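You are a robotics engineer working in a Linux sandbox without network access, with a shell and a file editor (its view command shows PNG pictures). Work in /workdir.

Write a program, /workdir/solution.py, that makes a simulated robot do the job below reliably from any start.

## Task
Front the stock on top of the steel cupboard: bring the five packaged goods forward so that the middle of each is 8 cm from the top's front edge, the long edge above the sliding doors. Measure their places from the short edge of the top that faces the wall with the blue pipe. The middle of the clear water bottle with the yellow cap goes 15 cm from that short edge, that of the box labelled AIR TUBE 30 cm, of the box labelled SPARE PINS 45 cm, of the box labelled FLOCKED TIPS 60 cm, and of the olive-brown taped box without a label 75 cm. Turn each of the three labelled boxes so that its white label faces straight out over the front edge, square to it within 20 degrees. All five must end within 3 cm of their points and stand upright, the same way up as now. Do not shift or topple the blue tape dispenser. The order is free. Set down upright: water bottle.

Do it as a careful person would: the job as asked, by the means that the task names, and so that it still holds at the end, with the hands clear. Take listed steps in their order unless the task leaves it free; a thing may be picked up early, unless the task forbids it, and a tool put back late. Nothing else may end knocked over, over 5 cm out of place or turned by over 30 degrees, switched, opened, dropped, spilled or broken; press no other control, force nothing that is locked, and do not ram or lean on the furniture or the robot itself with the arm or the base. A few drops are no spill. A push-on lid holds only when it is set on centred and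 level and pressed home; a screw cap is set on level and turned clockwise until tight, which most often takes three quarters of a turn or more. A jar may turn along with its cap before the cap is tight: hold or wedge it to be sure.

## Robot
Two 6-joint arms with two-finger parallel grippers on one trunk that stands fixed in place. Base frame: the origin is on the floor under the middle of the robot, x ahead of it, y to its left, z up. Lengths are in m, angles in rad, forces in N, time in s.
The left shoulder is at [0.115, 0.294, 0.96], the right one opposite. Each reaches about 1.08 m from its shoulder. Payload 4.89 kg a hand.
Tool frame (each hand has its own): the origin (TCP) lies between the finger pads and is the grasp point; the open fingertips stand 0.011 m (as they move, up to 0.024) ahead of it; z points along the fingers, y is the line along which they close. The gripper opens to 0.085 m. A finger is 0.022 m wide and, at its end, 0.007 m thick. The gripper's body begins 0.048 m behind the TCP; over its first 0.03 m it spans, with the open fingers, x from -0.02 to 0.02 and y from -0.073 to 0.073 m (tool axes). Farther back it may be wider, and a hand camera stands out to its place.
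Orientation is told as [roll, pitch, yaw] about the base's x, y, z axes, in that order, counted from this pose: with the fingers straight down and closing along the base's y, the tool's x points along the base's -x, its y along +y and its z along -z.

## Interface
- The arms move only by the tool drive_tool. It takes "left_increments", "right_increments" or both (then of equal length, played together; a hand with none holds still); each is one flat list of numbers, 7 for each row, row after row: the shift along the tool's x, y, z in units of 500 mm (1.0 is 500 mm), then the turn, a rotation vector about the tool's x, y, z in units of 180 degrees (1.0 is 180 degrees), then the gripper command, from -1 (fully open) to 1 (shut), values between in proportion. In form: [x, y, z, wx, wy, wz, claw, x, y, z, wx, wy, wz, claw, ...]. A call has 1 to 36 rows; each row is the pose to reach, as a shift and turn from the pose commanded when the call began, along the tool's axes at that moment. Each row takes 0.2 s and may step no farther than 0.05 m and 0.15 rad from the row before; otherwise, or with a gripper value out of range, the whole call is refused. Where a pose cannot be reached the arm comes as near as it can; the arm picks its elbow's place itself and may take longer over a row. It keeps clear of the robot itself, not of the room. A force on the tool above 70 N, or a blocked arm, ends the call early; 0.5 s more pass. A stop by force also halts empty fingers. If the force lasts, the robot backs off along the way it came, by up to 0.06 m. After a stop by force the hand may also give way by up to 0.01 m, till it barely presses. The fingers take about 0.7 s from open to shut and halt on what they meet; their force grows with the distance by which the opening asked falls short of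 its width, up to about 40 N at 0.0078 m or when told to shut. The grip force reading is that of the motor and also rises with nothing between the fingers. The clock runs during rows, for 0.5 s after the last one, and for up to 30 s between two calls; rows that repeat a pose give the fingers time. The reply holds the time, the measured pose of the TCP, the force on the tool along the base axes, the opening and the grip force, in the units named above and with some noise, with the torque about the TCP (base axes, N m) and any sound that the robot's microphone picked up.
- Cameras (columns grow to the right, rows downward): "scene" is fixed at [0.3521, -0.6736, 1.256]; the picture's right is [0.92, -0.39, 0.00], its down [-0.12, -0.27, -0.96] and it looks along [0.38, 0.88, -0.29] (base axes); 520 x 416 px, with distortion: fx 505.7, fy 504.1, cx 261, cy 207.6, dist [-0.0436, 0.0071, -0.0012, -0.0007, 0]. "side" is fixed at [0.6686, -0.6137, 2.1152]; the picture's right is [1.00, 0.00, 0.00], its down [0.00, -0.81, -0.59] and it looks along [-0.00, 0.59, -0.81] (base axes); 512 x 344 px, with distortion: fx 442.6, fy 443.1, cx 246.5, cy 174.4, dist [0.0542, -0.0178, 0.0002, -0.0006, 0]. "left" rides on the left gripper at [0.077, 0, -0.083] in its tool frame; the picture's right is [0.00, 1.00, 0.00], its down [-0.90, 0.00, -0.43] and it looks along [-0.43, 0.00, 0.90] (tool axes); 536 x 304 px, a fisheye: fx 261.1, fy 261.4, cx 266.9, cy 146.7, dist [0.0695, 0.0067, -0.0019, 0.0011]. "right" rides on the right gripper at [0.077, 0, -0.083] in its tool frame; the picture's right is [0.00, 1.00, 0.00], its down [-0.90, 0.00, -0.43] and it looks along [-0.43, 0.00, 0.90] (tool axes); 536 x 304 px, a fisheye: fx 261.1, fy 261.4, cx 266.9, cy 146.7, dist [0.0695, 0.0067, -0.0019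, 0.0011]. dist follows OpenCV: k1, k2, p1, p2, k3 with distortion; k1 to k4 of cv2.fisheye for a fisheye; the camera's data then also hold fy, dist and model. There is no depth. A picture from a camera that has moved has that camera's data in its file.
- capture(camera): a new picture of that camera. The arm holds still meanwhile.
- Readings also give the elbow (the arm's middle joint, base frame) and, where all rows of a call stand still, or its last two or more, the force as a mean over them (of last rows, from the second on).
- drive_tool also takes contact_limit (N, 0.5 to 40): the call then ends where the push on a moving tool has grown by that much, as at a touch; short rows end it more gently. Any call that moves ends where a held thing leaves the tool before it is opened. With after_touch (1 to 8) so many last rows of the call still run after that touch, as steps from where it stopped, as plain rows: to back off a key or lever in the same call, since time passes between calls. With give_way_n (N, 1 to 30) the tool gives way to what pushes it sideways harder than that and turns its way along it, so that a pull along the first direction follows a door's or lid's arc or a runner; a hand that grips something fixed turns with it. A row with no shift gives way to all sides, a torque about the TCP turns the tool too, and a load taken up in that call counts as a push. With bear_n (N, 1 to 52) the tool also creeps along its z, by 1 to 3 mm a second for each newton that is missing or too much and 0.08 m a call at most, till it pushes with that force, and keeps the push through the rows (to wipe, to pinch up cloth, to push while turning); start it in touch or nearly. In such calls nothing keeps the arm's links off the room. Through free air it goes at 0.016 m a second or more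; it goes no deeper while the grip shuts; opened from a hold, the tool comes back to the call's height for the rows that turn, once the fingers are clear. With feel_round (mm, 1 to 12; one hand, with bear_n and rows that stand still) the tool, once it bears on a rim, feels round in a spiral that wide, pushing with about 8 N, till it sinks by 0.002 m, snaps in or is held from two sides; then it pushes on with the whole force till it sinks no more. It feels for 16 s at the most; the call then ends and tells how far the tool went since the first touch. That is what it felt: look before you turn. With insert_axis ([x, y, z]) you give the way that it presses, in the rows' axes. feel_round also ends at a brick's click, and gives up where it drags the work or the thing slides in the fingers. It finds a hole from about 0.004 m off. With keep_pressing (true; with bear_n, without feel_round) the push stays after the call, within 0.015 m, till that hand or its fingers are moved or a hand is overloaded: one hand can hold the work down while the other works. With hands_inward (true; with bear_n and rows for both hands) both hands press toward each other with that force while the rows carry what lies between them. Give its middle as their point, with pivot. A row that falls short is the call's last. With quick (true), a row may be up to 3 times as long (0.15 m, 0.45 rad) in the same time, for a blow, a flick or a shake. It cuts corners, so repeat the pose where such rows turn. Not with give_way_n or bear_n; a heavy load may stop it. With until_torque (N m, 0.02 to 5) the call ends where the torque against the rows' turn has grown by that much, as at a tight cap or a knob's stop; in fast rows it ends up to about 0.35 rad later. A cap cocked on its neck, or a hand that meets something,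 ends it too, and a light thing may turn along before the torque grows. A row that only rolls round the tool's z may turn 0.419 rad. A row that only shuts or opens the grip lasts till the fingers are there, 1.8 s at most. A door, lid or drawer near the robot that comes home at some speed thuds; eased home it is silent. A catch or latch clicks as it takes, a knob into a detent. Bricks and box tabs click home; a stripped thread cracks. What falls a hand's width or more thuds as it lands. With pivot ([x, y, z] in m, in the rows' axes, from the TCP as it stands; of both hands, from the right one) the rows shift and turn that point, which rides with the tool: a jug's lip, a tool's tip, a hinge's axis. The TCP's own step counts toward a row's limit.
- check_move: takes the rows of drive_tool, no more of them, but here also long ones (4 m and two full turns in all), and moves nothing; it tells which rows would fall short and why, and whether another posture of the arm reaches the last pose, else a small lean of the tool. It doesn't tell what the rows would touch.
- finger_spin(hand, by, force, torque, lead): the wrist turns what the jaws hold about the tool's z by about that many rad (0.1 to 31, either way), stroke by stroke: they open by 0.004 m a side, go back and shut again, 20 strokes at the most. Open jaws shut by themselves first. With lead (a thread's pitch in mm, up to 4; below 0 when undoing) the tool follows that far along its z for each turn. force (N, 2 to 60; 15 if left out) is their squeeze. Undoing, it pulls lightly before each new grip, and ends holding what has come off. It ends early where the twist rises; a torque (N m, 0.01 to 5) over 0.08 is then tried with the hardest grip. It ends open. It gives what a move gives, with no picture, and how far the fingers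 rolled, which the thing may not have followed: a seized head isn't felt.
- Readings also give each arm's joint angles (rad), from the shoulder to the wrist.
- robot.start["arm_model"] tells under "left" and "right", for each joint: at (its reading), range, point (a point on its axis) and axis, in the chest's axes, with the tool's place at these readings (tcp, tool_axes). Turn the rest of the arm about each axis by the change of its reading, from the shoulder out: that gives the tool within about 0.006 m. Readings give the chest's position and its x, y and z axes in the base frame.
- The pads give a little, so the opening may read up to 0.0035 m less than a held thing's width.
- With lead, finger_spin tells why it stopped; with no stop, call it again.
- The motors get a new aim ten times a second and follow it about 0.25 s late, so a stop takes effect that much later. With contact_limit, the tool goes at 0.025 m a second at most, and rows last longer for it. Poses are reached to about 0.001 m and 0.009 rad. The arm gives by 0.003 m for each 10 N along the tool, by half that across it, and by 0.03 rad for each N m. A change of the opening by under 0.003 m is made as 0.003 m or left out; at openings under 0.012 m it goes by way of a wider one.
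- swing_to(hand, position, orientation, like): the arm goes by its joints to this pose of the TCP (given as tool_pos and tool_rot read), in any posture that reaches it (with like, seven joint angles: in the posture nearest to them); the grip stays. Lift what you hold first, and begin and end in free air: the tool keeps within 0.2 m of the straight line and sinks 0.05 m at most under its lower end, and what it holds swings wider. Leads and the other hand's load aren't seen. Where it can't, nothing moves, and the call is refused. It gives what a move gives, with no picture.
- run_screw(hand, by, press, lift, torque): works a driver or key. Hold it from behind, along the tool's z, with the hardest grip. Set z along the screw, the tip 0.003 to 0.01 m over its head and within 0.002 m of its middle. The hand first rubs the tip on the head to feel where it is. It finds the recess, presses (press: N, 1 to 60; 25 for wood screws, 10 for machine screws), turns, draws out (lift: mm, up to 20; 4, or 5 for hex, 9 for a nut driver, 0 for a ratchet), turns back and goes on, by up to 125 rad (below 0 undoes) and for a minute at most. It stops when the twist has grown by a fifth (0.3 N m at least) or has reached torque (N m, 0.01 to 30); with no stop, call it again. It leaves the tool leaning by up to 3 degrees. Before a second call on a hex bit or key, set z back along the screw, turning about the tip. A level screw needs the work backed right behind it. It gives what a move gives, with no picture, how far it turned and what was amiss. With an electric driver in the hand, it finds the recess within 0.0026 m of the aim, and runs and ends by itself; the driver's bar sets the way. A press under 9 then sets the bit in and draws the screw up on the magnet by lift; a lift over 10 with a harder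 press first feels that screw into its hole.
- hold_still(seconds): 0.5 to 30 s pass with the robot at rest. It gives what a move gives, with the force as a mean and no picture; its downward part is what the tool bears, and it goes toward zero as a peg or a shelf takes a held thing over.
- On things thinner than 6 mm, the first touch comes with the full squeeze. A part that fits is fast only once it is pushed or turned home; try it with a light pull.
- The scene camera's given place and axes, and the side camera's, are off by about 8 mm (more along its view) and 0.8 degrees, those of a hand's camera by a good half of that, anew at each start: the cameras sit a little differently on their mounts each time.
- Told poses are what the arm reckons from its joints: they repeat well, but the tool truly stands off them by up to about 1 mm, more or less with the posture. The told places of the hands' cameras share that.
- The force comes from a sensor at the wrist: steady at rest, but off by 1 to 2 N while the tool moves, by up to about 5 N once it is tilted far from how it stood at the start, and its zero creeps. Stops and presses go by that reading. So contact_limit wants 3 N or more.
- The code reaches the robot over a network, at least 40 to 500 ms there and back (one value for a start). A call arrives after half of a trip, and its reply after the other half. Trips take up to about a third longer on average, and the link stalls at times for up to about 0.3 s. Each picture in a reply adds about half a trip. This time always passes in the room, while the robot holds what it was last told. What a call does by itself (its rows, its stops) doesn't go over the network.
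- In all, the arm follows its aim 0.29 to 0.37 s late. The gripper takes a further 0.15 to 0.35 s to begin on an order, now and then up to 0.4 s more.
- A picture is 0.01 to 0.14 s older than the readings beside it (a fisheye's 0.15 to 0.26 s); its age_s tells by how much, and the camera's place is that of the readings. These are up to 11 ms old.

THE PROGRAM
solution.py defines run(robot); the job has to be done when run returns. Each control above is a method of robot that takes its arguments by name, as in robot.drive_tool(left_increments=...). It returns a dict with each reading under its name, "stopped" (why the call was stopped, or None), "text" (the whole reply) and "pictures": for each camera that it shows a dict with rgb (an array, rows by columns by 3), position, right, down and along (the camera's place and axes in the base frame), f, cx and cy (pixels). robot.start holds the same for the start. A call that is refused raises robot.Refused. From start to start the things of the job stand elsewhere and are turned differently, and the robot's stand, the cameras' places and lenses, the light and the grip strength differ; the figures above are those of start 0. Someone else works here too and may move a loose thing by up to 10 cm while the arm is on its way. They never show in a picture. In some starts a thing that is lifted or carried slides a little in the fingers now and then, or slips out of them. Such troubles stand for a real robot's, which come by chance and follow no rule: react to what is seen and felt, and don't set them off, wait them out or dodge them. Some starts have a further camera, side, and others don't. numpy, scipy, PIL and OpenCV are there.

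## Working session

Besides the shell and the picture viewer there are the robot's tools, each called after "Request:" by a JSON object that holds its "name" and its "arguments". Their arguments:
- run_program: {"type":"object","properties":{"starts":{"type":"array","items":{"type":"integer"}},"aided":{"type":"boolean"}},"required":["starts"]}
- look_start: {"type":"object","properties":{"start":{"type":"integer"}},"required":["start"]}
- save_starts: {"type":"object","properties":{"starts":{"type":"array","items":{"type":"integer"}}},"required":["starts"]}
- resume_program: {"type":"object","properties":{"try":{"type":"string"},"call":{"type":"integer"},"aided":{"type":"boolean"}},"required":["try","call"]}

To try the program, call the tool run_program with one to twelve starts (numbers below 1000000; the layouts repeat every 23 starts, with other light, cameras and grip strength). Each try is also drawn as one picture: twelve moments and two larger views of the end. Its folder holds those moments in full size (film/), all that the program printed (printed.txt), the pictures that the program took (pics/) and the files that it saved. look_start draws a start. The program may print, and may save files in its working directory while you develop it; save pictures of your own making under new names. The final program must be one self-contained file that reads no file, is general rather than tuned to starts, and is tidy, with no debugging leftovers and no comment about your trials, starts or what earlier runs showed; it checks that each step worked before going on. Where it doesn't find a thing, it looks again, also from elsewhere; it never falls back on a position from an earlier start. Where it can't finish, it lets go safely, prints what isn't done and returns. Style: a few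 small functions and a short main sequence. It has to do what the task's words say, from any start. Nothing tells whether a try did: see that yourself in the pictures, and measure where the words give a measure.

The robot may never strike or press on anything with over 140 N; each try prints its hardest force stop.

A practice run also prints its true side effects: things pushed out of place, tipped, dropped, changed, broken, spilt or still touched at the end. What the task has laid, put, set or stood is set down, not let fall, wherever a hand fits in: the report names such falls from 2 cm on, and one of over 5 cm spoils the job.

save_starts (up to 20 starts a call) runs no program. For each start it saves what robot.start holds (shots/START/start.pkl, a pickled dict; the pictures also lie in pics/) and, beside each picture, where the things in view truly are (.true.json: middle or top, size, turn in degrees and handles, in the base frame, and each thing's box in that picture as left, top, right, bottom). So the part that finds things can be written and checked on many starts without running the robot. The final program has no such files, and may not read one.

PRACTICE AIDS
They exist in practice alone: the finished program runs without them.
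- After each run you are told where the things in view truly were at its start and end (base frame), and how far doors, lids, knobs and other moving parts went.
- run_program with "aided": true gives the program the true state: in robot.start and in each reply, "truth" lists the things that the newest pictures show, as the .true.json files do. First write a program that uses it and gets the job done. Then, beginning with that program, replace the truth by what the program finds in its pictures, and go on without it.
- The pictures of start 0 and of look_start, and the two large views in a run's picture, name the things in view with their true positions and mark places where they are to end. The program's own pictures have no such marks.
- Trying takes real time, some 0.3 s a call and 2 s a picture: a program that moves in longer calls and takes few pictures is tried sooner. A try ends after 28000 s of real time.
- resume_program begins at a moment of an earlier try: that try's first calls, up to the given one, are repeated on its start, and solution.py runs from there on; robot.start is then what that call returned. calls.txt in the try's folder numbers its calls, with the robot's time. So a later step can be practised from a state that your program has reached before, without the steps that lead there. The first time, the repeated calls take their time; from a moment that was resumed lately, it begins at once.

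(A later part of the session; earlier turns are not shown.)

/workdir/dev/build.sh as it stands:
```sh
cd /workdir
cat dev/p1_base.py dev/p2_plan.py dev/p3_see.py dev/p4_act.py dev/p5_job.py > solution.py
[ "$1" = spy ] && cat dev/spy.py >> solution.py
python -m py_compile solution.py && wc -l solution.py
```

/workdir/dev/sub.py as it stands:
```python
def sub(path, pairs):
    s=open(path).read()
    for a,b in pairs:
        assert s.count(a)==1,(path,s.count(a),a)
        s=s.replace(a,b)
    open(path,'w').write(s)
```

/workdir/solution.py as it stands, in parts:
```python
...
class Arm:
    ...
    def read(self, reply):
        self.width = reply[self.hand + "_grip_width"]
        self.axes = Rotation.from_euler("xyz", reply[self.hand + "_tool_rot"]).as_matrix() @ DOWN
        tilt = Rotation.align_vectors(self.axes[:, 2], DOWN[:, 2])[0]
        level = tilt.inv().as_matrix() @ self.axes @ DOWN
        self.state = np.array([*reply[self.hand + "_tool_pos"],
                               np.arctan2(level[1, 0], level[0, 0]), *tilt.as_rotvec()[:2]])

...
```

View /workdir/dev/m.png

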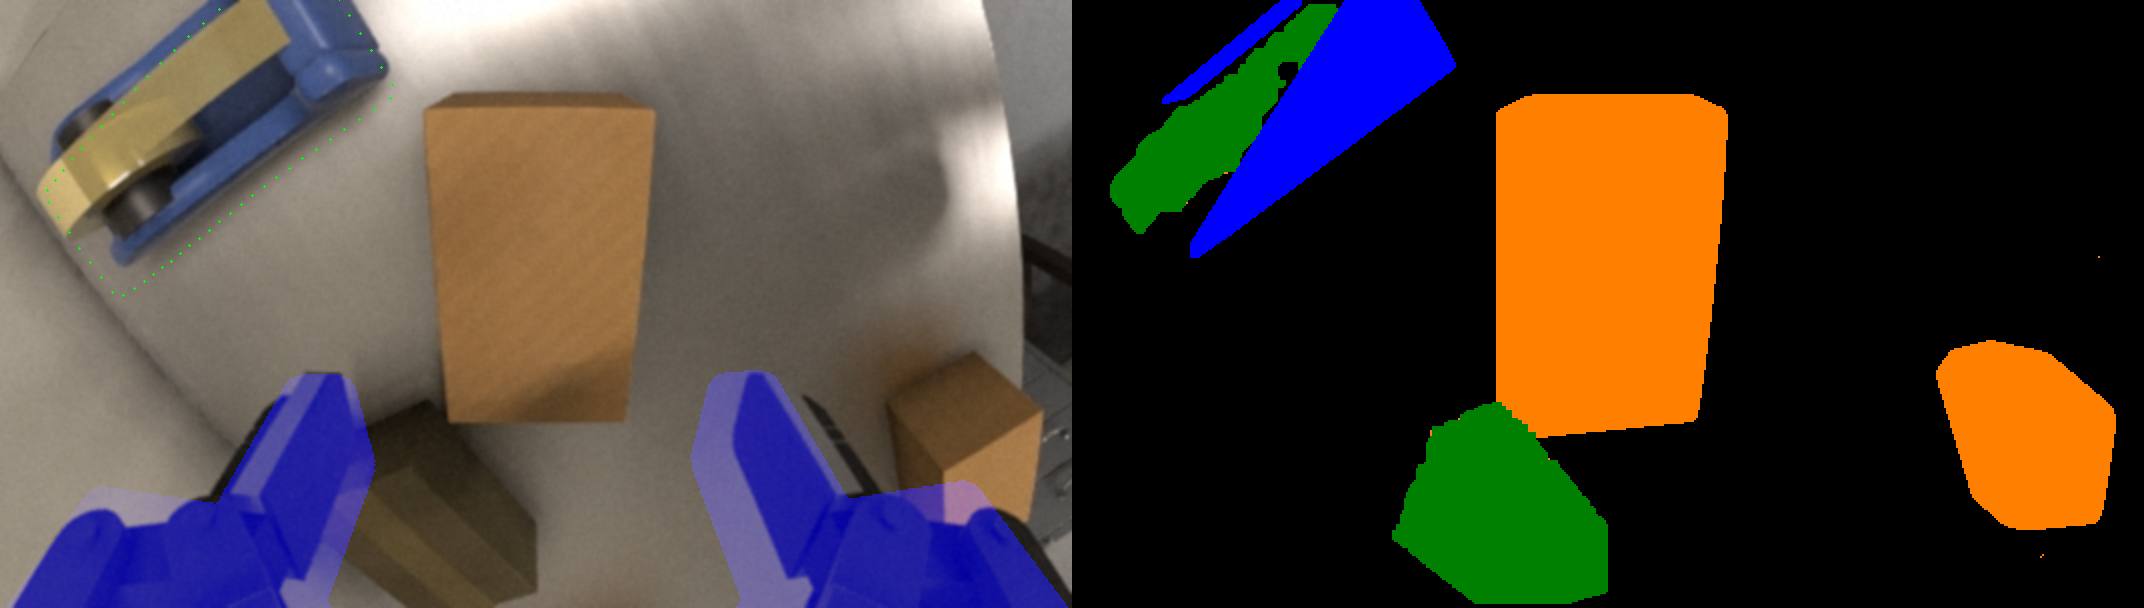

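```bash
cd /workdir; md5sum solution.py; wc -l solution.py; grep -n "in_view" dev/p5_job.py; cat dev/p5_job.py
```

```text
f65f5cce5be654dc702f999f39d4d106  solution.py
1118 solution.py
12:        good, in_view = colour_share(pictures, thing, things) if rounded else support
13:        if in_view < (75 if thing.kind.endswith("box") else 18) or good < 0.7 * in_view:
31:            was, now = (shown / max(in_view, 1) for shown, in_view in shares)
108:            shown, in_view = colour_share([picture], thing, self.things)
109:            if in_view >= 6 and shown < 0.5 * in_view:


# ---------------------------------------------------------------- the job

def recognise(pictures, top, mounts=()):
    """The six things, if these pictures show each of them well."""
    things = find_things(pictures, top)
    if len(things) < sum(COUNTS.values()):
        return None
    for thing, support in fit(pictures, things, mounts).items():
        rounded = thing.kind == "tape dispenser"
        good, in_view = colour_share(pictures, thing, things) if rounded else support
        if in_view < (75 if thing.kind.endswith("box") else 18) or good < 0.7 * in_view:
            return None
    return things


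def inherit(pictures, found, before):
    """Hand on what was known of each thing to the one of its kind that now stands nearest.

    The rounded dispenser is measured well only by many views: it keeps its pose while that fits."""
    def way(order):
        return sum(np.inf if new.kind != old.kind else np.hypot(*(new.pose - old.pose)[:2])
                   for new, old in zip(found, order))

    for new, old in zip(found, min(permutations(before), key=way)):
        new.pose[3] = old.pose[3] + wrap(new.pose[3] - old.pose[3], np.pi)
        new.reading, new.facing, new.failed_holds = old.reading, old.facing, old.failed_holds
        if new.kind == "tape dispenser":
            shares = [colour_share(pictures, t, may_hide(new, found)) for t in (old, new)]
            was, now = (shown / max(in_view, 1) for shown, in_view in shares)
            new.pose = old.pose if was > now - 0.12 else new.pose


class Job:
    """The two arms, and what the last look showed."""

    def __init__(self, robot):
        self.arms = {hand: Arm(robot, hand) for hand in SIDES}
        self.arm = self.arms["right"]
        self.top, self.things, self.labels_read = None, [], False

    def solids(self):
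        return obstacles(self.top, self.things) if self.things else []

    def raise_arms(self):
        for arm in self.arms.values():
            raised = np.r_[arm.state[:2], arm.rest[2], arm.state[3:]]
            arm.follow(spaced([arm.state, raised, arm.rest], 0.04))

    def park(self):
        self.arm.travel(self.arm.rest, self.solids())

    def use(self, hand):
        """One arm works while the other rests."""
        if hand != self.arm.hand:
            self.park()
            self.arm = self.arms[hand]

    def views(self, shift):
        """Pictures from one place after another, first by the hand that is at work."""
        for hand in sorted(SIDES, key=lambda hand: hand != self.arm.hand):
            for *position, yaw, tilt in VIEWS[hand]:
                with suppress(Trouble):
                    self.use(hand)
                    self.arm.travel(tool_state(np.add(position, shift), yaw, tilt), self.solids())
                    self.arm.set_claw(OPEN)
                    yield self.arm.look()

    def first_look(self, views):
        """All views together give the top, the things and the cameras' true places."""
        pictures = list(views)
        self.top = find_top(pictures)
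        found = self.top and recognise(pictures, self.top, [arm.mount for arm in self.arms.values()])
        if found:
            self.top = find_top(pictures) or self.top
            self.things, self.labels_read = found, name_boxes(pictures, found)
        return found

    def later_look(self, views):
        """As many views as it takes; labels that were hidden must be read once all is in place."""
        pictures, before = [], self.things
        for picture in views:
            pictures.append(picture)
            found = len(pictures) > 1 and recognise(pictures, self.top)
            if found:
                inherit(pictures, found, before)
                self.things, self.labels_read = found, name_boxes(pictures, found)
                if self.labels_read or self.astray():
                    break
        return self.things is not before

    def survey(self):
        """Find all the things anew, from other places if the first ones don't show them."""
        look = self.later_look if self.things else self.first_look
        if not any(look(self.views(shift)) for shift in VIEW_SHIFTS):
            self.labels_read = False
            raise Trouble("the top with all its things standing on it was not found")

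    def glance(self, move):
        """Check that whatever is in view is still in its place; gives the pose of the move's thing."""
        picture, seen = self.arm.look(), [thing.at(thing.pose) for thing in self.things]
        support = fit([picture], seen)
        now = seen[self.things.index(move.thing)]
        if length(now.pose - move.thing.pose) > 0.015 or support[now][0] < 0.4 * support[now][1] - 3:
            raise Trouble("the %s has moved" % now.name)
        for thing in self.things:
            shown, in_view = colour_share([picture], thing, self.things)
            if in_view >= 6 and shown < 0.5 * in_view:
                raise Trouble("the %s has moved" % thing.name)
        return now.pose

    def close_in(self, move):
        """Aim, come halfway in, aim again; open fingers then feel their way round the thing."""
        for _ in range(2):
            move.aim(self.glance(move))
            self.arm.follow(spaced([self.arm.state, backed(move.hold, STAND_OFF / 2)], 0.02))
        if move.claw == OPEN:
            if self.arm.feel_to(move.hold, 6):
                raise Trouble("the fingers met something on their way to the " + move.thing.name)
            self.glance(move)

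    def make(self, move):
        """One move; whatever happens, the hand ends empty and drawn back."""
        self.use(move.hand)
        arm, ready = self.arm, backed(move.hold, STAND_OFF)
        arm.set_claw(move.claw)
        arm.travel(ready, self.solids())
        try:
            self.close_in(move)
            (carry if move.claw == OPEN else draw_along)(arm, move)
        finally:
            arm.draw_back(ready[2])

    def front_goods(self):
        """Move and look in turn till no move is left to make."""
        self.survey()
        for _ in range(MOST_MOVES):
            move = next_move(self.top, self.things)
            if move is None:
                return
            try:
                self.make(move)
            except Trouble as trouble:
                print("Looking again: %s." % trouble)
                move.thing.failed_holds.append(move.hold)
            self.survey()

    def astray(self):
        """The names of the goods that the last look did not show in place."""
        home = [thing.name for thing in self.things if thing.name in PLACES and is_home(self.top, thing)]
        return [name for name in PLACES if name not in home]


def run(robot):
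    job = Job(robot)
    for step in (job.raise_arms, job.front_goods, job.park):
        try:
            step()
        except Trouble as trouble:
            print("Stopped: %s." % trouble)
    if job.astray():
        print("Not done, not seen in place: %s." % ", ".join(job.astray()))
    elif not job.labels_read:
        print("Not done: the last look could not confirm every thing and label.")
    else:
        print("Done: all five goods are fronted.")
```

```bash
cd /workdir; cp solution.py dev/solution_013.py; cat > /tmp/ed.py <<'E'
import sys
sys.path.insert(0,'/workdir/dev')
from sub import sub
sub('/workdir/dev/p5_job.py',[("""            if in_view >= 6 and shown < 0.5 * in_view:
                raise""","""            least = 0.3 if thing.kind == "tape dispenser" else 0.5  # its tape covers part of the blue
            if in_view >= 6 and shown < least * in_view:
                raise""")])
E
python3 /tmp/ed.py; sh dev/build.sh; diff dev/solution_013.py solution.py; python3 -c "import ast;ast.parse(open('solution.py').read())"; awk '{ if (length($0)>m) m=length($0) } END {print m}' solution.py; sed -n 1,330p solution.py
```

```text
1119 solution.py
1060c1060,1061
<             if in_view >= 6 and shown < 0.5 * in_view:
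---
>             least = 0.3 if thing.kind == "tape dispenser" else 0.5  # its tape covers part of the blue
>             if in_view >= 6 and shown < least * in_view:
106
"""Front the stock on top of the steel cupboard.

The hand cameras find the top and the things on it and read the labels. The goods then go
to their places one by one, carried low round the others, with a new look after each move.

A thing's pose is [x, y, z of its foot, yaw of its long axis]; a label lies on its -y side.
A tool state is [x, y, z, yaw, tilt about the base's x, tilt about the base's y].
"""
from contextlib import suppress
from dataclasses import dataclass, field, replace
from itertools import permutations, product

import cv2
import numpy as np
from scipy import ndimage
from scipy.spatial import KDTree
from scipy.spatial.transform import Rotation

# The task: places from the short edge and from the front edge, and what the labels say.
PLACES = {"water bottle": 0.15, "AIR TUBE": 0.30, "SPARE PINS": 0.45, "FLOCKED TIPS": 0.60,
          "taped box": 0.75}
FROM_FRONT = 0.08
LABELS = {"AIR TUBE": "AIR TUBE 6 MM", "SPARE PINS": "SPARE PINS", "FLOCKED TIPS": "FLOCKED TIPS"}

# The things and the cupboard.
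COUNTS = {"water bottle": 1, "tape dispenser": 1, "taped box": 1, "labelled box": 3}
SIZES = {"water bottle": (0.064, 0.064, 0.216), "labelled box": (0.11, 0.065, 0.06),
         "taped box": (0.11, 0.075, 0.05), "tape dispenser": (0.15, 0.058, 0.072),
         "top": (0.45, 0.90, 0.0), "wall": (0.4, 3.0, 1.5)}
TOP_HEIGHT, TOP_BEVEL, WALL_GAP = 0.90, 0.004, 0.008
CAP_WIDTH, TEXT_WIDTH = 0.032, 0.082

# The handling.
OPEN, SHUT = 0.085, 0.0
BOX_SQUEEZE, CAP_SQUEEZE = 0.0042, 0.008    # so much less than the width is asked; cartons dent
LIFT, HIGH_LIFT = 0.02, 0.095               # carrying round the other things, or over them
STAND_OFF = 0.10                            # the last, straight part of the way to a hold
LEAST_GAP = 0.004
BERTH = {"tape dispenser": 1.6}             # so many times more room is kept round it
RISK = 6.0                                  # the cost of what may lead to a carry over things
MOST_MOVES = 24

# The robot. A view is x, y, z, yaw and tilt of the hand.
SIDES = {"left": 1, "right": -1}
DOWN = np.diag([-1.0, 1.0, -1.0])
VIEWS = {"left": [(0.52, 0.24, 1.32, 0.0, 0.3), (0.61, 0.42, 1.29, -0.3, 0.3),
                  (0.56, 0.02, 1.28, 0.3, 0.35), (0.68, 0.56, 1.27, -1.3, 0.3),
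                  (0.42, 0.34, 1.26, 0.0, 0.45), (0.66, 0.16, 1.26, 1.3, 0.15)],
         "right": [(0.50, 0.11, 1.28, 0.0, 0.33), (0.59, -0.08, 1.30, 0.3, 0.3),
                   (0.68, -0.26, 1.29, 1.3, 0.35), (0.42, 0.02, 1.26, 0.0, 0.45),
                   (0.62, -0.05, 1.25, -1.2, 0.1)]}
VIEW_SHIFTS = [(0, 0, 0), (-0.04, 0.03, 0), (-0.02, -0.04, 0)]


class Trouble(Exception):
    """A step did not work; the job goes on from a new look."""


# ---------------------------------------------------------------- things and tool states

@dataclass(eq=False)
class Thing:
    """`reading` tells for each of the LABELS how well it matches what was seen of the box."""
    kind: str
    pose: np.ndarray
    name: str = ""
    reading: np.ndarray = field(default_factory=lambda: np.zeros(len(LABELS)))
    facing: float = 0.0     # how much speaks for the label being on the -y side
    failed_holds: list = field(default_factory=list)

    @property
    def size(self):
        return np.array(SIZES[self.kind])

    def at(self, pose):
        return replace(self, pose=np.array(pose, float))


def wrap(angle, period=2 * np.pi):
    return (angle + period / 2) % period - period / 2


def turned(vectors, yaw):
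    """Vectors (x, y, ...) turned about the upright."""
    v = np.asarray(vectors, float)
    x = np.cos(yaw) * v[..., 0] - np.sin(yaw) * v[..., 1]
    y = np.sin(yaw) * v[..., 0] + np.cos(yaw) * v[..., 1]
    return np.concatenate([np.stack([x, y], -1),
                           np.broadcast_to(v[..., 2:], x.shape + (v.shape[-1] - 2,))], -1)


def placed(points, pose):
    """Points of a thing's own frame in the base frame."""
    pose = np.asarray(pose)
    return turned(points, pose[..., 3]) + pose[..., :3]


def on_top(top, from_front, from_left, turn=0.0):
    """A pose on the top. The wall with the blue pipe is to the left of who faces the doors."""
    local = np.broadcast_arrays(from_front - top.size[0] / 2, top.size[1] / 2 - from_left, 0.0, turn)
    return turned(np.stack(local, -1), top.pose[3]) + top.pose


def goal_of(top, thing):
    """The thing's place, turned as the task asks and else as little as will make it square."""
    goal = on_top(top, FROM_FRONT, PLACES[thing.name], -np.pi / 2)
    turn = goal[3] - thing.pose[3]
    goal[3] = thing.pose[3] + {"labelled box": wrap(turn), "taped box": wrap(turn, np.pi),
                               "water bottle": 0.0}[thing.kind]
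    return goal


def tool_axes(states):
    states = np.atleast_2d(states)
    tilt = Rotation.from_rotvec(np.c_[states[:, 4:], np.zeros(len(states))])
    return (tilt * Rotation.from_euler("z", states[:, 3:4])).as_matrix() @ DOWN


def tool_state(position, yaw, tilt, heading=None):
    """The fingers lean by `tilt` toward `heading`, else about the line along which they close."""
    heading = yaw if heading is None else heading
    return np.array([*position, wrap(yaw), tilt * np.sin(heading), -tilt * np.cos(heading)])


def backed(states, distance):
    """States drawn back along the fingers."""
    shift = np.pad(tool_axes(states)[:, :, 2], ((0, 0), (0, 3)))
    return states - distance * shift.reshape(np.shape(states))


def carried(hold, thing, poses):
    """The tool states that keep this hold on the thing while it takes these poses."""
    poses = np.atleast_2d(poses)
    turn = poses[:, 3] - thing.pose[3]
    return np.c_[poses[:, :3] + turned(hold[:3] - thing.pose[:3], turn), hold[3] + turn,
                 turned(hold[4:], turn)]


def carried_back(hold, thing, state):
    """Where the held thing stands when it is set down from this tool state."""
    turn = wrap(state[3] - hold[3])
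    middle = state[:2] + turned(thing.pose[:2] - hold[:2], turn)
    return np.r_[middle, thing.pose[2], thing.pose[3] + turn]


# ---------------------------------------------------------------- room for the arm

def hand_balls(claw):
    """Balls [x, y, z, radius] in the tool frame that cover the gripper and its camera."""
    pad, tip = (0.0465, 0.011) if claw == OPEN else (0.004, 0.024)
    balls = [(0, 0, -0.105, 0.043), (0, 0, -0.14, 0.043), (0.084, 0, -0.093, 0.023),
             (0.055, 0, -0.108, 0.014), (-0.046, 0, -0.105, 0.024)]
    for side, across in product((-1, 1), (-1, 1)):
        balls += [(0.007 * across, side * pad, tip - back, 0.005) for back in (0.004, 0.016, 0.028)]
        balls += [(0.007 * across, side * (pad + 0.02), tip - 0.05, 0.011),
                  (0.007 * across, side * 0.058, -0.068, 0.017)]
    return np.array(balls + [(0, side * 0.055, -0.088, 0.02) for side in (-1, 1)])


def arm_balls(hand, states, axes):
    """Middles of balls along the forearm and wrist, and the slack left in the joints."""
    side, fingers = SIDES[hand], axes[:, :, 2]
    shoulder = np.array([0.06, 0.42 * side, 0.96])
    wrist = states[:, :3] - 0.242 * fingers - shoulder
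    heading = np.arctan2(wrist[:, 1], wrist[:, 0]) + side * np.arcsin(
        0.134 / np.maximum(np.hypot(wrist[:, 0], wrist[:, 1]), 0.135))
    out, inward = turned([1, 0, 0], heading), turned([0, -side, 0], heading)
    link = side * np.cross(inward, fingers)
    link /= np.linalg.norm(link, axis=1, keepdims=True)
    bend = wrist - 0.1 * link
    end = bend - 0.127 * inward
    span = np.linalg.norm(end, axis=1)
    rise = np.arcsin(end[:, 2] / span) + np.arccos(np.clip(
        (0.425 ** 2 + span ** 2 - 0.392 ** 2) / (2 * 0.425 * span), -1, 1))
    elbow = 0.425 * (out * np.cos(rise)[:, None] + np.outer(np.sin(rise), [0, 0, 1]))
    middles = [wrist + 0.05 * fingers, wrist, wrist - 0.05 * link, bend - 0.015 * link,
               (bend + end) / 2, end - 0.015 * inward]
    middles += [end + part * (elbow - end) for part in (0.13, 0.26, 0.39, 0.52)]
    roll_slack = 0.95 - np.sum(link * axes[:, :, 0], axis=1)
    return np.stack(middles, 1) + shoulder, np.minimum(2 * (0.812 - span), roll_slack)


def gap(points, radii, solids):
    """For each row of balls, its least distance from these things."""
    least = np.full(len(points), 1.0)
    for solid in solids:
        half = solid.size / 2
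        local = np.abs(turned(points - solid.pose[:3] - [0, 0, half[2]], -solid.pose[3]))
        if solid.kind == "water bottle":
            local[..., 0], local[..., 1] = np.hypot(local[..., 0], local[..., 1]), 0.0
        x, y, z = np.moveaxis(local - half, -1, 0)
        outside = np.sqrt(np.maximum(x, 0) ** 2 + np.maximum(y, 0) ** 2 + np.maximum(z, 0) ** 2)
        inside = np.minimum(np.maximum(np.maximum(x, y), z), 0)
        least = np.minimum(least, np.min(outside + inside - radii, axis=1) / BERTH.get(solid.kind, 1))
    return least


def arm_room(hand, states, solids, claw=OPEN):
    """For each tool state the room left to these things and to the joints' ends."""
    axes, balls = tool_axes(states), hand_balls(claw)
    arm, slack = arm_balls(hand, states, axes)
    points = np.concatenate([states[:, None, :3] + balls[:, :3] @ axes.transpose(0, 2, 1), arm], 1)
    return np.minimum(slack, gap(points, np.r_[balls[:, 3], [0.054] * arm.shape[1]], solids))


def hold_room(hand, states, solids, claw=OPEN):
    """The same for the whole way in along the fingers."""
    way = np.concatenate([backed(states, back) for back in np.linspace(0, STAND_OFF, 4)])
    return arm_room(hand, way, solids, claw).reshape(4, -1).min(axis=0)


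def thing_room(thing, poses, solids):
    """For each pose of the thing the room left round its foot."""
    ring = turned([1.0, 0, 0], np.linspace(0, 2 * np.pi, 40, endpoint=False))
    if thing.kind != "water bottle":
        ring /= np.abs(ring).max(axis=1, keepdims=True)
    return gap(placed(ring * thing.size / 2 + [0, 0, 0.002], poses[:, None]), 0.0, solids)


def obstacles(top, things, but=None):
    """The wall behind the top, and the things."""
    wall = on_top(top, top.size[0] + WALL_GAP + SIZES["wall"][0] / 2, top.size[1] / 2)
    return [Thing("wall", wall - [0, 0, 0.5, 0])] + [t for t in things if t is not but]


# ---------------------------------------------------------------- ways

def length(steps):
    """The lengths of steps between poses or states, with a radian counted as 6 cm."""
    return np.linalg.norm(steps[..., :3], axis=-1) + 0.06 * np.linalg.norm(steps[..., 3:], axis=-1)


def toll(room, wanted, least=LEAST_GAP):
    """The cost of a metre of way: more where it is tight, endless where it is too tight."""
    return np.where(room < least, np.inf, 1 + (wanted / np.maximum(room, 0.002)) ** 2)


def leg_costs(starts, ends, price):
    """The costs of straight legs, from the price of a metre at points along them."""
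    starts, ends = np.broadcast_arrays(np.atleast_2d(starts), np.atleast_2d(ends))
    lengths = length(ends - starts) + 1e-6
    counts = np.ceil(lengths / 0.015).astype(int) + 1
    leg = np.repeat(np.arange(len(counts)), counts)
    part = np.concatenate([np.linspace(0, 1, count) for count in counts])[:, None]
    return np.bincount(leg, price(starts[leg] + part * (ends - starts)[leg])) * lengths / counts


def route(start, end, vias, price):
    """The cheapest way by up to two of the vias, and its cost."""
    direct = leg_costs(start, end, price)[0]
    detour = length(vias - start) + length(end - vias)
    vias = vias[(detour < min(direct, 1.5 * length(end - start) + 0.4)) & np.isfinite(price(vias))]
    if direct < 1.5 * length(end - start) or not len(vias):
        return np.array([start, end]), direct
    out, back = leg_costs(start, vias, price), leg_costs(vias, end, price)
    first, second = (a.ravel() for a in np.meshgrid(promising(out, end - vias),
                                                    promising(back, vias - start)))
    costs = out[first] + leg_costs(vias[first], vias[second], price) + back[second]
    best, single = np.argmin(costs), np.argmin(out + back)
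    return min([(np.array([start, end]), direct),
                (np.array([start, vias[single], end]), out[single] + back[single] + 0.01),
                (np.array([start, vias[first[best]], vias[second[best]], end]), costs[best] + 0.02)],
               key=lambda way: way[1])


def promising(costs, rest):
    """A spread of the vias that are cheap to get to, and the last ones, which stand apart."""
    order = np.argsort(costs + 1.5 * length(rest))[:max(1, min(48, np.isfinite(costs).sum()))]
    return np.r_[order[::max(1, len(order) // 12)], np.arange(len(costs))[-2:]]


def free_way(hand, start, end, solids, claw=OPEN):
    """A way for an empty hand, wide of everything."""
    def room(states):
        return arm_room(hand, states, solids, claw)

    spots = list(product((0.4, 0.52, 0.64, 0.76), np.arange(-0.5, 0.71, 0.1), (1.09, 1.22)))
    vias = [[*spot, *state[3:]] for spot in spots for state in (start, end)]
    for state in (start, end):
        vias += [backed(state, 0.06), backed(state, 0.15), state + [0, 0, 0.12, 0, 0, 0]]
    least = min(LEAST_GAP, room(start[None])[0] - 0.002)
    way, cost = route(start, end, np.array(vias), lambda states: toll(room(states), 0.07, least))
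    if np.isinf(cost):
        raise Trouble("no free way for the %s hand" % hand)
    return way


# ---------------------------------------------------------------- choosing the next move

@dataclass
class Move:
    hand: str
    thing: Thing
    hold: np.ndarray    # the tool state at which the hand takes the thing
    claw: float         # OPEN: the thing is gripped and carried; SHUT: drawn along by its top
    way: np.ndarray = None
    cost: float = np.inf

    def aim(self, pose):
        """Take the thing where it now turns out to stand."""
        self.hold = carried(self.hold, self.thing, pose)[0]
        self.way[0] += pose - self.thing.pose
        self.thing.pose = pose


def bearing(hand, thing):
    """The direction from the hand's shoulder to the thing."""
    return np.arctan2(thing.pose[1] - 0.42 * SIDES[hand], thing.pose[0] - 0.06)


def grips(hand, thing):
    """A box is gripped across its width, the bottle by its cap."""
    if thing.kind == "water bottle":
        cap = placed([0, 0, thing.size[2] - 0.012], thing.pose)
        return [tool_state(cap, bearing(hand, thing) + turn, tilt)
                for turn, tilt in product((0, -0.6, 0.6, -1.3, 1.3), (0, 0.3, 0.55, 0.8))]
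    return [tool_state(placed([along, 0, thing.size[2] - 0.024 + 0.011 * abs(tilt)], thing.pose),
                       thing.pose[3] + turn, tilt)
            for turn, tilt, along in product((0, np.pi), (0, -0.25, 0.25, -0.5, 0.5, 0.75),
                                             (0, -0.018, 0.018))]


def presses(hand, thing):
    """The shut fingertips on the top of a box, a little behind its middle so that it won't tip."""
    holds = []
    for turn, tilt, roll in product((0, -0.5, 0.5), (0.3, 0.55, 0.8), (0, -0.8, 0.8, -1.5, 1.5)):
        heading = bearing(hand, thing) + turn
        state = tool_state(thing.pose[:3] + [0.01, 0, thing.size[2]], heading + roll, tilt, heading)
        axes = tool_axes(state)[0]
        state[:3] -= axes @ [*(-np.tanh(8 * axes[2, :2]) * [0.011, 0.007]), 0.024]
```

```bash
cd /workdir; sed -n 330,700p solution.py
```

```text
        state[:3] -= axes @ [*(-np.tanh(8 * axes[2, :2]) * [0.011, 0.007]), 0.024]
        holds.append(state)
    return holds


def holds_on(thing, claw):
    """Each hand's holds on the thing, but for those that have failed."""
    kinds = {OPEN: grips, SHUT: presses}
    return [Move(hand, thing, hold, claw) for hand in SIDES for hold in kinds[claw](hand, thing)
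            if all(length(hold - failed) > 0.008 for failed in thing.failed_holds)]


def hold_costs(move, poses, solids):
    """How awkward the hold is at each of these poses of the thing."""
    states = carried(move.hold, move.thing, poses)
    room = hold_room(move.hand, states, solids, move.claw)
    room[np.abs(states[:, 3]) > np.pi] = -1.0
    lean = np.linalg.norm(move.hold[4:]) + 0.05 * abs(move.hold[3])
    off_middle = np.linalg.norm(move.hold[:2] - move.thing.pose[:2])
    return 0.1 * toll(room, 0.015) + 0.25 * lean + 4 * off_middle


def spots_on(top, step, depth=0.41):
    """A grid of poses all over the top."""
    return on_top(top, np.arange(0.06, depth, step)[:, None], np.arange(0.06, 0.85, step))


def with_way(move, target, top, solids):
    """The move with the best way to the target; one over other things is the last choice."""
    thing, lift = move.thing, np.array([0, 0, LIFT if move.claw == OPEN else 0.0, 0])
    start, end = thing.pose + lift, target + lift

    def room(poses):
        return np.minimum(thing_room(thing, poses, solids), arm_room(
            move.hand, carried(move.hold, thing, poses), solids, move.claw))

    vias = [[*spot[:2], start[2], yaw]
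            for spot, yaw in product(spots_on(top, 0.035).reshape(-1, 4), {start[3], end[3]})]
    vias += [start + turned([-out, along, 0, 0], top.pose[3])
             for out, along in product((0, 0.006), np.arange(-0.18, 0.19, 0.04))]
    if move.claw == OPEN:
        vias += [pose + [0, 0, HIGH_LIFT, 0] for pose in (thing.pose, target)]
    least = min(LEAST_GAP, room(start[None])[0] - 0.001)
    way, cost = route(start, end, np.array(vias), lambda poses: toll(room(poses), 0.02, least)
                      + 200 * (poses[:, 2] - start[2]))
    return replace(move, way=way, cost=cost + 2 * RISK * (way[:, 2].max() > start[2] + LIFT))


def best_move(moves, targets, target_costs, top, solids, tries=3):
    """The best of these holds and targets that has a way between them, or None."""
    ranked = []
    for move in moves:
        first = hold_costs(move, move.thing.pose, solids)[0]
        if np.isfinite(first) and len(targets):
            costs = first + hold_costs(move, targets, solids) + target_costs
            costs += 0.5 * length(targets - move.thing.pose)
            ranked += [(costs[k], move, targets[k]) for k in np.argsort(costs)[:2]]
    best = None
    for k, (cost, move, target) in enumerate(sorted(ranked, key=lambda entry: entry[0])[:6 * tries]):
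        if np.isfinite(cost) and (best is None or (k < tries and best.cost > 1.5 + cost)):
            move = with_way(move, target, top, solids)
            move.cost += cost
            best = move if move.cost < (best.cost if best else np.inf) else best
    return best


def move_home(top, things, thing):
    """A carry to the thing's place, or a little beside it where that is too tight."""
    solids = obstacles(top, things, thing)
    shifts = np.array([[x, y, 0, 0] for x, y in product((0, -0.012, 0.012), repeat=2)])
    targets = goal_of(top, thing) + shifts
    costs = 0.1 * toll(thing_room(thing, targets, solids), 0.015) + 60 * length(shifts)
    return best_move(holds_on(thing, OPEN), targets, costs, top, solids)


def walled_in(top, solids, thing, poses):
    """For each pose, whether these things bar the thing's low way from there to its place."""
    goal, grid = goal_of(top, thing), spots_on(top, 0.01, 0.33)
    grid[..., 3] = goal[3]
    free = thing_room(thing, grid.reshape(-1, 4), solids).reshape(grid.shape[:2]) > 2 * LEAST_GAP
    nearest = KDTree(grid[free][:, :2]).query(np.vstack([goal, poses])[:, :2])[1]
    regions = ndimage.label(free)[0][free][nearest]
    return regions[1:] != regions[0]


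def waiting_costs(top, things, thing, poses):
    """How ill each pose suits a thing that waits: off the others' places, and easy to take home."""
    solids = obstacles(top, things, thing)
    places = [t.at(goal_of(top, t)) for t in things if t is not thing and t.name in PLACES]
    costs = 0.1 * toll(thing_room(thing, poses, places) - 0.03, 0.02)
    free, easiest = np.isfinite(costs), np.full(len(poses), np.inf)
    for move in holds_on(thing, OPEN):
        if free.any() and np.isfinite(hold_costs(move, goal_of(top, thing), places)[0]):
            easiest[free] = np.minimum(easiest[free], hold_costs(move, poses[free], solids))
    in_the_end = places + [t for t in things if t.name not in PLACES]
    return costs + easiest + RISK * walled_in(top, in_the_end, thing, poses)


def move_aside(top, things, thing):
    """A carry, or else a draw, to a much better place to wait, if there is one."""
    solids, here = obstacles(top, things, thing), waiting_costs(top, things, thing, thing.pose[None])[0]
    if here < RISK:
        return None
    spots = spots_on(top, 0.03).reshape(-1, 4)
    spots[:, 3] = thing.pose[3]
    spots = spots[(length(spots - thing.pose) > 0.03) & (thing_room(thing, spots, solids) > 0.015)]
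    costs = waiting_costs(top, things, thing, spots) + 0.1 * toll(thing_room(thing, spots, solids), 0.03)
    order = np.argsort(costs + 0.5 * length(spots - thing.pose))
    better = order[costs[order] < here - RISK / 2]
    claws = {OPEN: 0.0} if thing.kind == "water bottle" else {OPEN: 0.0, SHUT: 0.4}
    for good in (better[costs[better] < RISK][:60], better[costs[better] >= RISK][:60]):
        moves = [best_move(holds_on(thing, claw), spots[good], costs[good] + extra, top, solids, tries=8)
                 for claw, extra in claws.items()]
        if any(moves):
            return min(filter(None, moves), key=lambda move: move.cost)
    return None


def is_home(top, thing):
    """Well within what the task allows, to leave room for the error of the cameras."""
    miss = goal_of(top, thing) - thing.pose
    return np.hypot(*miss[:2]) < 0.019 and (thing.kind != "labelled box" or abs(miss[3]) < 0.18)


def next_move(top, things):
    """Take a thing home if one can go without barring another's way; else shift one first."""
    waiting = [t for t in things if t.name in PLACES and not is_home(top, t)]
    fixed = [t for t in things if t not in waiting]
    homeward = [m for m in (move_home(top, things, t) for t in waiting) if m]
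    for move in homeward:
        after = fixed + [move.thing.at(goal_of(top, move.thing))]
        move.cost += 2 * RISK * any(walled_in(top, after, t, t.pose) > walled_in(top, fixed, t, t.pose)
                                    for t in waiting if t is not move.thing)
    easy = [move for move in homeward if move.cost < RISK]
    moves = easy or homeward + [m for m in (move_aside(top, things, t) for t in waiting) if m]
    return min(moves, key=lambda move: move.cost, default=None)


# ---------------------------------------------------------------- pictures

def prism(kind):
    """Foot corners, and lower and upper height, of the part of a thing that shows its colour."""
    if kind == "water bottle":
        ring = turned([CAP_WIDTH / 2, 0, 0], np.linspace(0, 2 * np.pi, 16, endpoint=False))
        return ring, 0.196, 0.215
    corners = np.array([[1, 1, 0], [-1, 1, 0], [-1, -1, 0], [1, -1, 0]]) * SIZES[kind] / 2
    return corners, 0.0, 0.04 if kind == "tape dispenser" else SIZES[kind][2]


def hull_points(thing):
    """Points whose hull holds the whole thing."""
    ring = prism(thing.kind)[0]
    levels = [(1, 0.0), (1, thing.size[2])]
    if thing.kind == "water bottle":
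        levels = [(2, 0.0), (2, 0.15), (1, thing.size[2])]
    ring = np.r_[ring, (ring + np.roll(ring, 1, axis=0)) / 2]
    return placed(np.concatenate([ring * scale + [0, 0, z] for scale, z in levels]), thing.pose)


def may_hide(thing, things):
    """The other things, or none for the bottle, whose cap stands above them all."""
    return [] if thing.kind == "water bottle" else [other for other in things if other is not thing]


def filled(mask, growth):
    """The mask without holes, each part made convex unless it would grow more than so many times."""
    result = np.zeros(mask.shape, np.uint8)
    for rim in cv2.findContours(mask.astype(np.uint8), cv2.RETR_EXTERNAL, cv2.CHAIN_APPROX_SIMPLE)[0]:
        hull = cv2.convexHull(rim)
        cv2.fillPoly(result, [hull if cv2.contourArea(hull) < growth * cv2.contourArea(rim) else rim], 1)
    return result > 0


def sample(image, pixels):
    return ndimage.map_coordinates(image, [pixels[..., 1], pixels[..., 0]], output=float,
                                   order=0 if image.dtype == bool else 1)


def balanced(rgb):
    """The picture without its colour cast, judged by the grey steel."""
    rgb = rgb.astype(np.float32) + 1
    light = rgb.mean(axis=2)
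    grey = np.ptp(rgb, axis=2) < 0.35 * light
    low, high = np.percentile(light[grey], [45, 90])
    steel = grey & (light >= low) & (light <= high)
    return rgb / np.median(rgb[steel] / light[steel][:, None], axis=0)


def colour_masks(redness, yellowness):
    """For each kind of thing the pixels that have its colour."""
    warmth, patch = redness + yellowness, np.ones((3, 3), bool)
    card = (warmth > 0.3) & (redness > 0.58 * yellowness) & (redness < 1.6 * yellowness)
    yellow = (yellowness > 0.58) & (redness > 0.05)
    olive = (warmth > 0.17) & (redness > 0.18 * yellowness) & (redness < 0.62 * yellowness) & ~yellow
    return {"labelled box": filled(ndimage.binary_closing(card, patch, 2), 1.3),
            "taped box": ndimage.binary_closing(ndimage.binary_opening(olive, patch), patch, 2),
            "water bottle": ndimage.binary_closing(yellow, patch),
            "tape dispenser": filled(ndimage.binary_opening(warmth < -0.48, patch), 5)}


def finger_corners(opening):
    """The corners of four blocks in the tool frame that hold the fingers."""
    pad, tip = opening / 2, 0.024 - 0.15 * opening
    blocks = [[(-0.011, 0.011), (pad, pad + 0.0095), (tip - 0.041, tip)],
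              [(-0.014, 0.014), (pad - 0.002, pad + 0.034), (-0.06, tip - 0.041)]]
    return np.array([np.array(list(product(*block))) * [1, side, 1]
                     for side, block in product((-1, 1), blocks)])


class Picture:
    """A picture from a hand. `mount` is its camera's shift and turn from the told place."""

    def __init__(self, shot, tool, opening, mount):
        self.shot, self.mount = shot, mount
        rgb = balanced(shot["rgb"])
        self.light = rgb.mean(axis=2)
        red, green, blue = np.moveaxis(cv2.GaussianBlur(rgb, (0, 0), 0.8), 2, 0)
        self.tints = {"labelled box": red - blue, "taped box": red - blue,
                      "water bottle": green - blue, "tape dispenser": blue - red}
        light = (red + green + blue) / 3 + 3
        self.masks = colour_masks((red - green) / light, (green - blue) / light)
        self.free = ~self.covered(tool[:3] + finger_corners(opening) @ tool_axes(tool)[0].T, 8)
        self.between_fingers = tool[:3] + tool_axes(tool)[0] @ [-0.011, 0, -0.003]

    def frame(self):
        """The camera's true place and axes."""
        axes = np.array([self.shot["right"], self.shot["down"], self.shot["along"]])
        return self.shot["position"] + self.mount[:3] @ axes, cv2.Rodrigues(self.mount[3:])[0] @ axes

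    def pixels(self, points):
        """Where the fisheye shows these points."""
        eye, axes = self.frame()
        x, y, z = np.moveaxis((points - eye) @ axes.T, -1, 0)
        out = np.hypot(x, y) + 1e-9
        angle = np.minimum(np.arctan2(out, z), 1.4)
        scale = angle * np.polyval([*self.shot["dist"][3::-1], 1], angle ** 2) / out
        return np.stack([self.shot["cx"] + self.shot["f"] * scale * x,
                         self.shot["cy"] + self.shot["fy"] * scale * y], -1)

    def covered(self, clouds, margin):
        """The pixels that the hulls of these sets of points cover."""
        mask = np.zeros(self.light.shape, np.uint8)
        for points in clouds:
            hull = cv2.convexHull(self.pixels(points).round().astype(np.int32))
            cv2.fillConvexPoly(mask, hull, 1)
            cv2.polylines(mask, [hull], True, 1, 2 * margin)
        return mask > 0

    def clear_of(self, things):
        """The pixels that neither the fingers nor these things hide."""
        return self.free & ~self.covered([hull_points(thing) for thing in things], 3)

    def clear_before(self, thing, things):
        """The pixels that nothing nearer than this thing hides."""
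        def distance(other):
            return np.hypot(*(other.pose[:2] - self.shot["position"][:2]))

        return self.clear_of([t for t in may_hide(thing, things) if distance(t) < distance(thing)])


# ---------------------------------------------------------------- finding the top and the things

def contrast(pictures, points, step):
    """How much brighter each picture gets over the step at these points, and which it shows."""
    rises, seen = [], []
    for picture in pictures:
        before, after = (picture.pixels(points + sign * np.asarray(step)) for sign in (-1, 1))
        seen.append(sample(picture.free, before) * sample(picture.free, after))
        rises.append(np.log((sample(picture.light, after) + 5) / (sample(picture.light, before) + 5)))
    return np.clip(rises, -0.2, 0.2), np.array(seen)


def find_top(pictures):
    """The top, if its front edge and its two short edges stand out."""
    def line_scores(points, step, either_way):
        rises, seen = contrast(pictures, points, step)
        rises = np.abs(rises) if either_way else rises
        return (rises * seen).sum(axis=(0, 2)) / (seen.sum(axis=(0, 2)) + 20)

    depth, width, _ = SIZES["top"]
    fronts = np.array([[x, 0.2, TOP_HEIGHT, yaw] for x, yaw in
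                       product(np.arange(0.42, 0.72, 0.002), np.arange(-0.1, 0.101, 0.01))])
    edge = np.outer(np.linspace(-0.3, 0.3, 25), [0, 1, 0])
    front_scores = line_scores(placed(edge, fronts[:, None]), [0.003, 0, 0], False)
    front = fronts[np.argmax(front_scores)]
    middles = np.outer(np.arange(-0.2, 0.2, 0.002), [0, 1, 0])
    edge = np.outer(np.linspace(0.01, 0.25, 25), [1, 0, 0])
    end_scores = sum(line_scores(placed(middles[:, None] + edge + [0, side * width / 2, 0], front),
                                 [0, 0.003, 0], True) for side in (-1, 1))
    if front_scores.max() < 0.06 or end_scores.max() < 1.5 * np.median(end_scores):
        return None
    middle = placed(middles[np.argmax(end_scores)] + [depth / 2 - TOP_BEVEL, 0, 0], front)
    return Thing("top", np.append(middle, front[3]))


def footprint_map(pictures, kind, grid, known):
    """For each point of the top, from -1 to 1, how surely such a thing stands on it."""
    _, low, high = prism(kind)
    column = np.stack([grid + [0, 0, low + part * (high - low)] for part in (0.15, 0.85)])
    votes = voters = 0.0
    for picture in pictures:
        pixels, own = picture.pixels(column), picture.masks[kind]
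        others = np.any([mask for key, mask in picture.masks.items() if key != kind], axis=0)
        seen = sample(picture.clear_of(known) & (own | ~others), pixels) > 0
        shown = sample(own, pixels) > 0
        yes, no = (seen & shown).all(axis=0), (seen & ~shown).any(axis=0)
        weight = np.linalg.norm(grid - picture.frame()[0], axis=-1) ** -2 / 5
        votes, voters = votes + weight * yes - weight * no, voters + weight * (yes | no)
    return (votes / (voters + 0.2)).astype(np.float32)


def find_kind(pictures, top, kind, count, known):
    """Rough poses of up to `count` things of this kind."""
    cell = 0.004
    local = np.stack(np.meshgrid(np.arange(-0.27, 0.26, cell), np.arange(-0.49, 0.49, cell), [0.0],
                                 indexing="ij"), -1)[:, :, 0]
    grid = placed(local, top.pose)
    sure, half = footprint_map(pictures, kind, grid, known), prism(kind)[0].max(axis=0)[:2]
    window = np.stack(np.meshgrid(*[np.arange(-23, 24) * cell] * 2, indexing="ij"), -1)
    yaws = -np.arange(0, np.pi, np.pi / (1 if kind == "water bottle" else 24))
    beyond = [(np.abs(turned(window, -yaw)) - half).max(axis=-1) for yaw in yaws]
    parts = [(b < 0, (b > 0) & (b < 0.01)) for b in beyond]
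    stencils = [foot / foot.sum() - 0.3 * rim / rim.sum() for foot, rim in parts]
    found = []
    for _ in range(count):
        scores = np.array([cv2.filter2D(sure, -1, stencil) for stencil in stencils])
        k, i, j = np.unravel_index(np.argmax(scores), scores.shape)
        if scores[k, i, j] < (0.03 if kind == "water bottle" else 0.3):
            break
        found.append(Thing(kind, np.append(grid[i, j], top.pose[3] + yaws[k]), kind))
        sure[(np.abs(turned(grid - grid[i, j], -found[-1].pose[3]))[..., :2] < half).all(axis=-1)] = -1
    return found


def find_things(pictures, top):
    """The bottle and the dispenser come first, as they may hide parts of the boxes."""
    things = []
    for kind, count in COUNTS.items():
        things += find_kind(pictures, top, kind, count, things[:2])
    return things


def outline(thing, eye):
    """Points on the thing's outline as seen from the eye, and its directions there (own frame)."""
    corners, low, high = prism(thing.kind)
    eye = turned(eye - thing.pose[:3], -thing.pose[3])
    nexts, up = np.roll(corners, -1, axis=0), np.array([0, 0, 1.0])
    faces = np.sum(np.cross(nexts - corners, up) * (eye - corners), axis=1) > 0
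    edges = []
    for k, (corner, following) in enumerate(zip(corners, nexts)):
        height = low if faces[k] else high
        edges.append((corner + height * up, following + height * up))
        if faces[k] != faces[k - 1]:
            edges.append((corner + low * up, corner + high * up))
    points, directions = [], []
    for start, end in edges:
        count = max(1, round(np.linalg.norm(end - start) / 0.008))
        points.append(start + np.outer((np.arange(count) + 0.5) / count, end - start))
        directions.append(np.tile((end - start) / np.linalg.norm(end - start), (count, 1)))
    return np.concatenate(points), np.concatenate(directions)


@dataclass
class Marks:
    """Points of a thing (own frame), and where along its normal a picture shows each of them."""
    picture: Picture
    thing: Thing
    points: np.ndarray
    normals: np.ndarray
    edges: np.ndarray
    in_view: int
```

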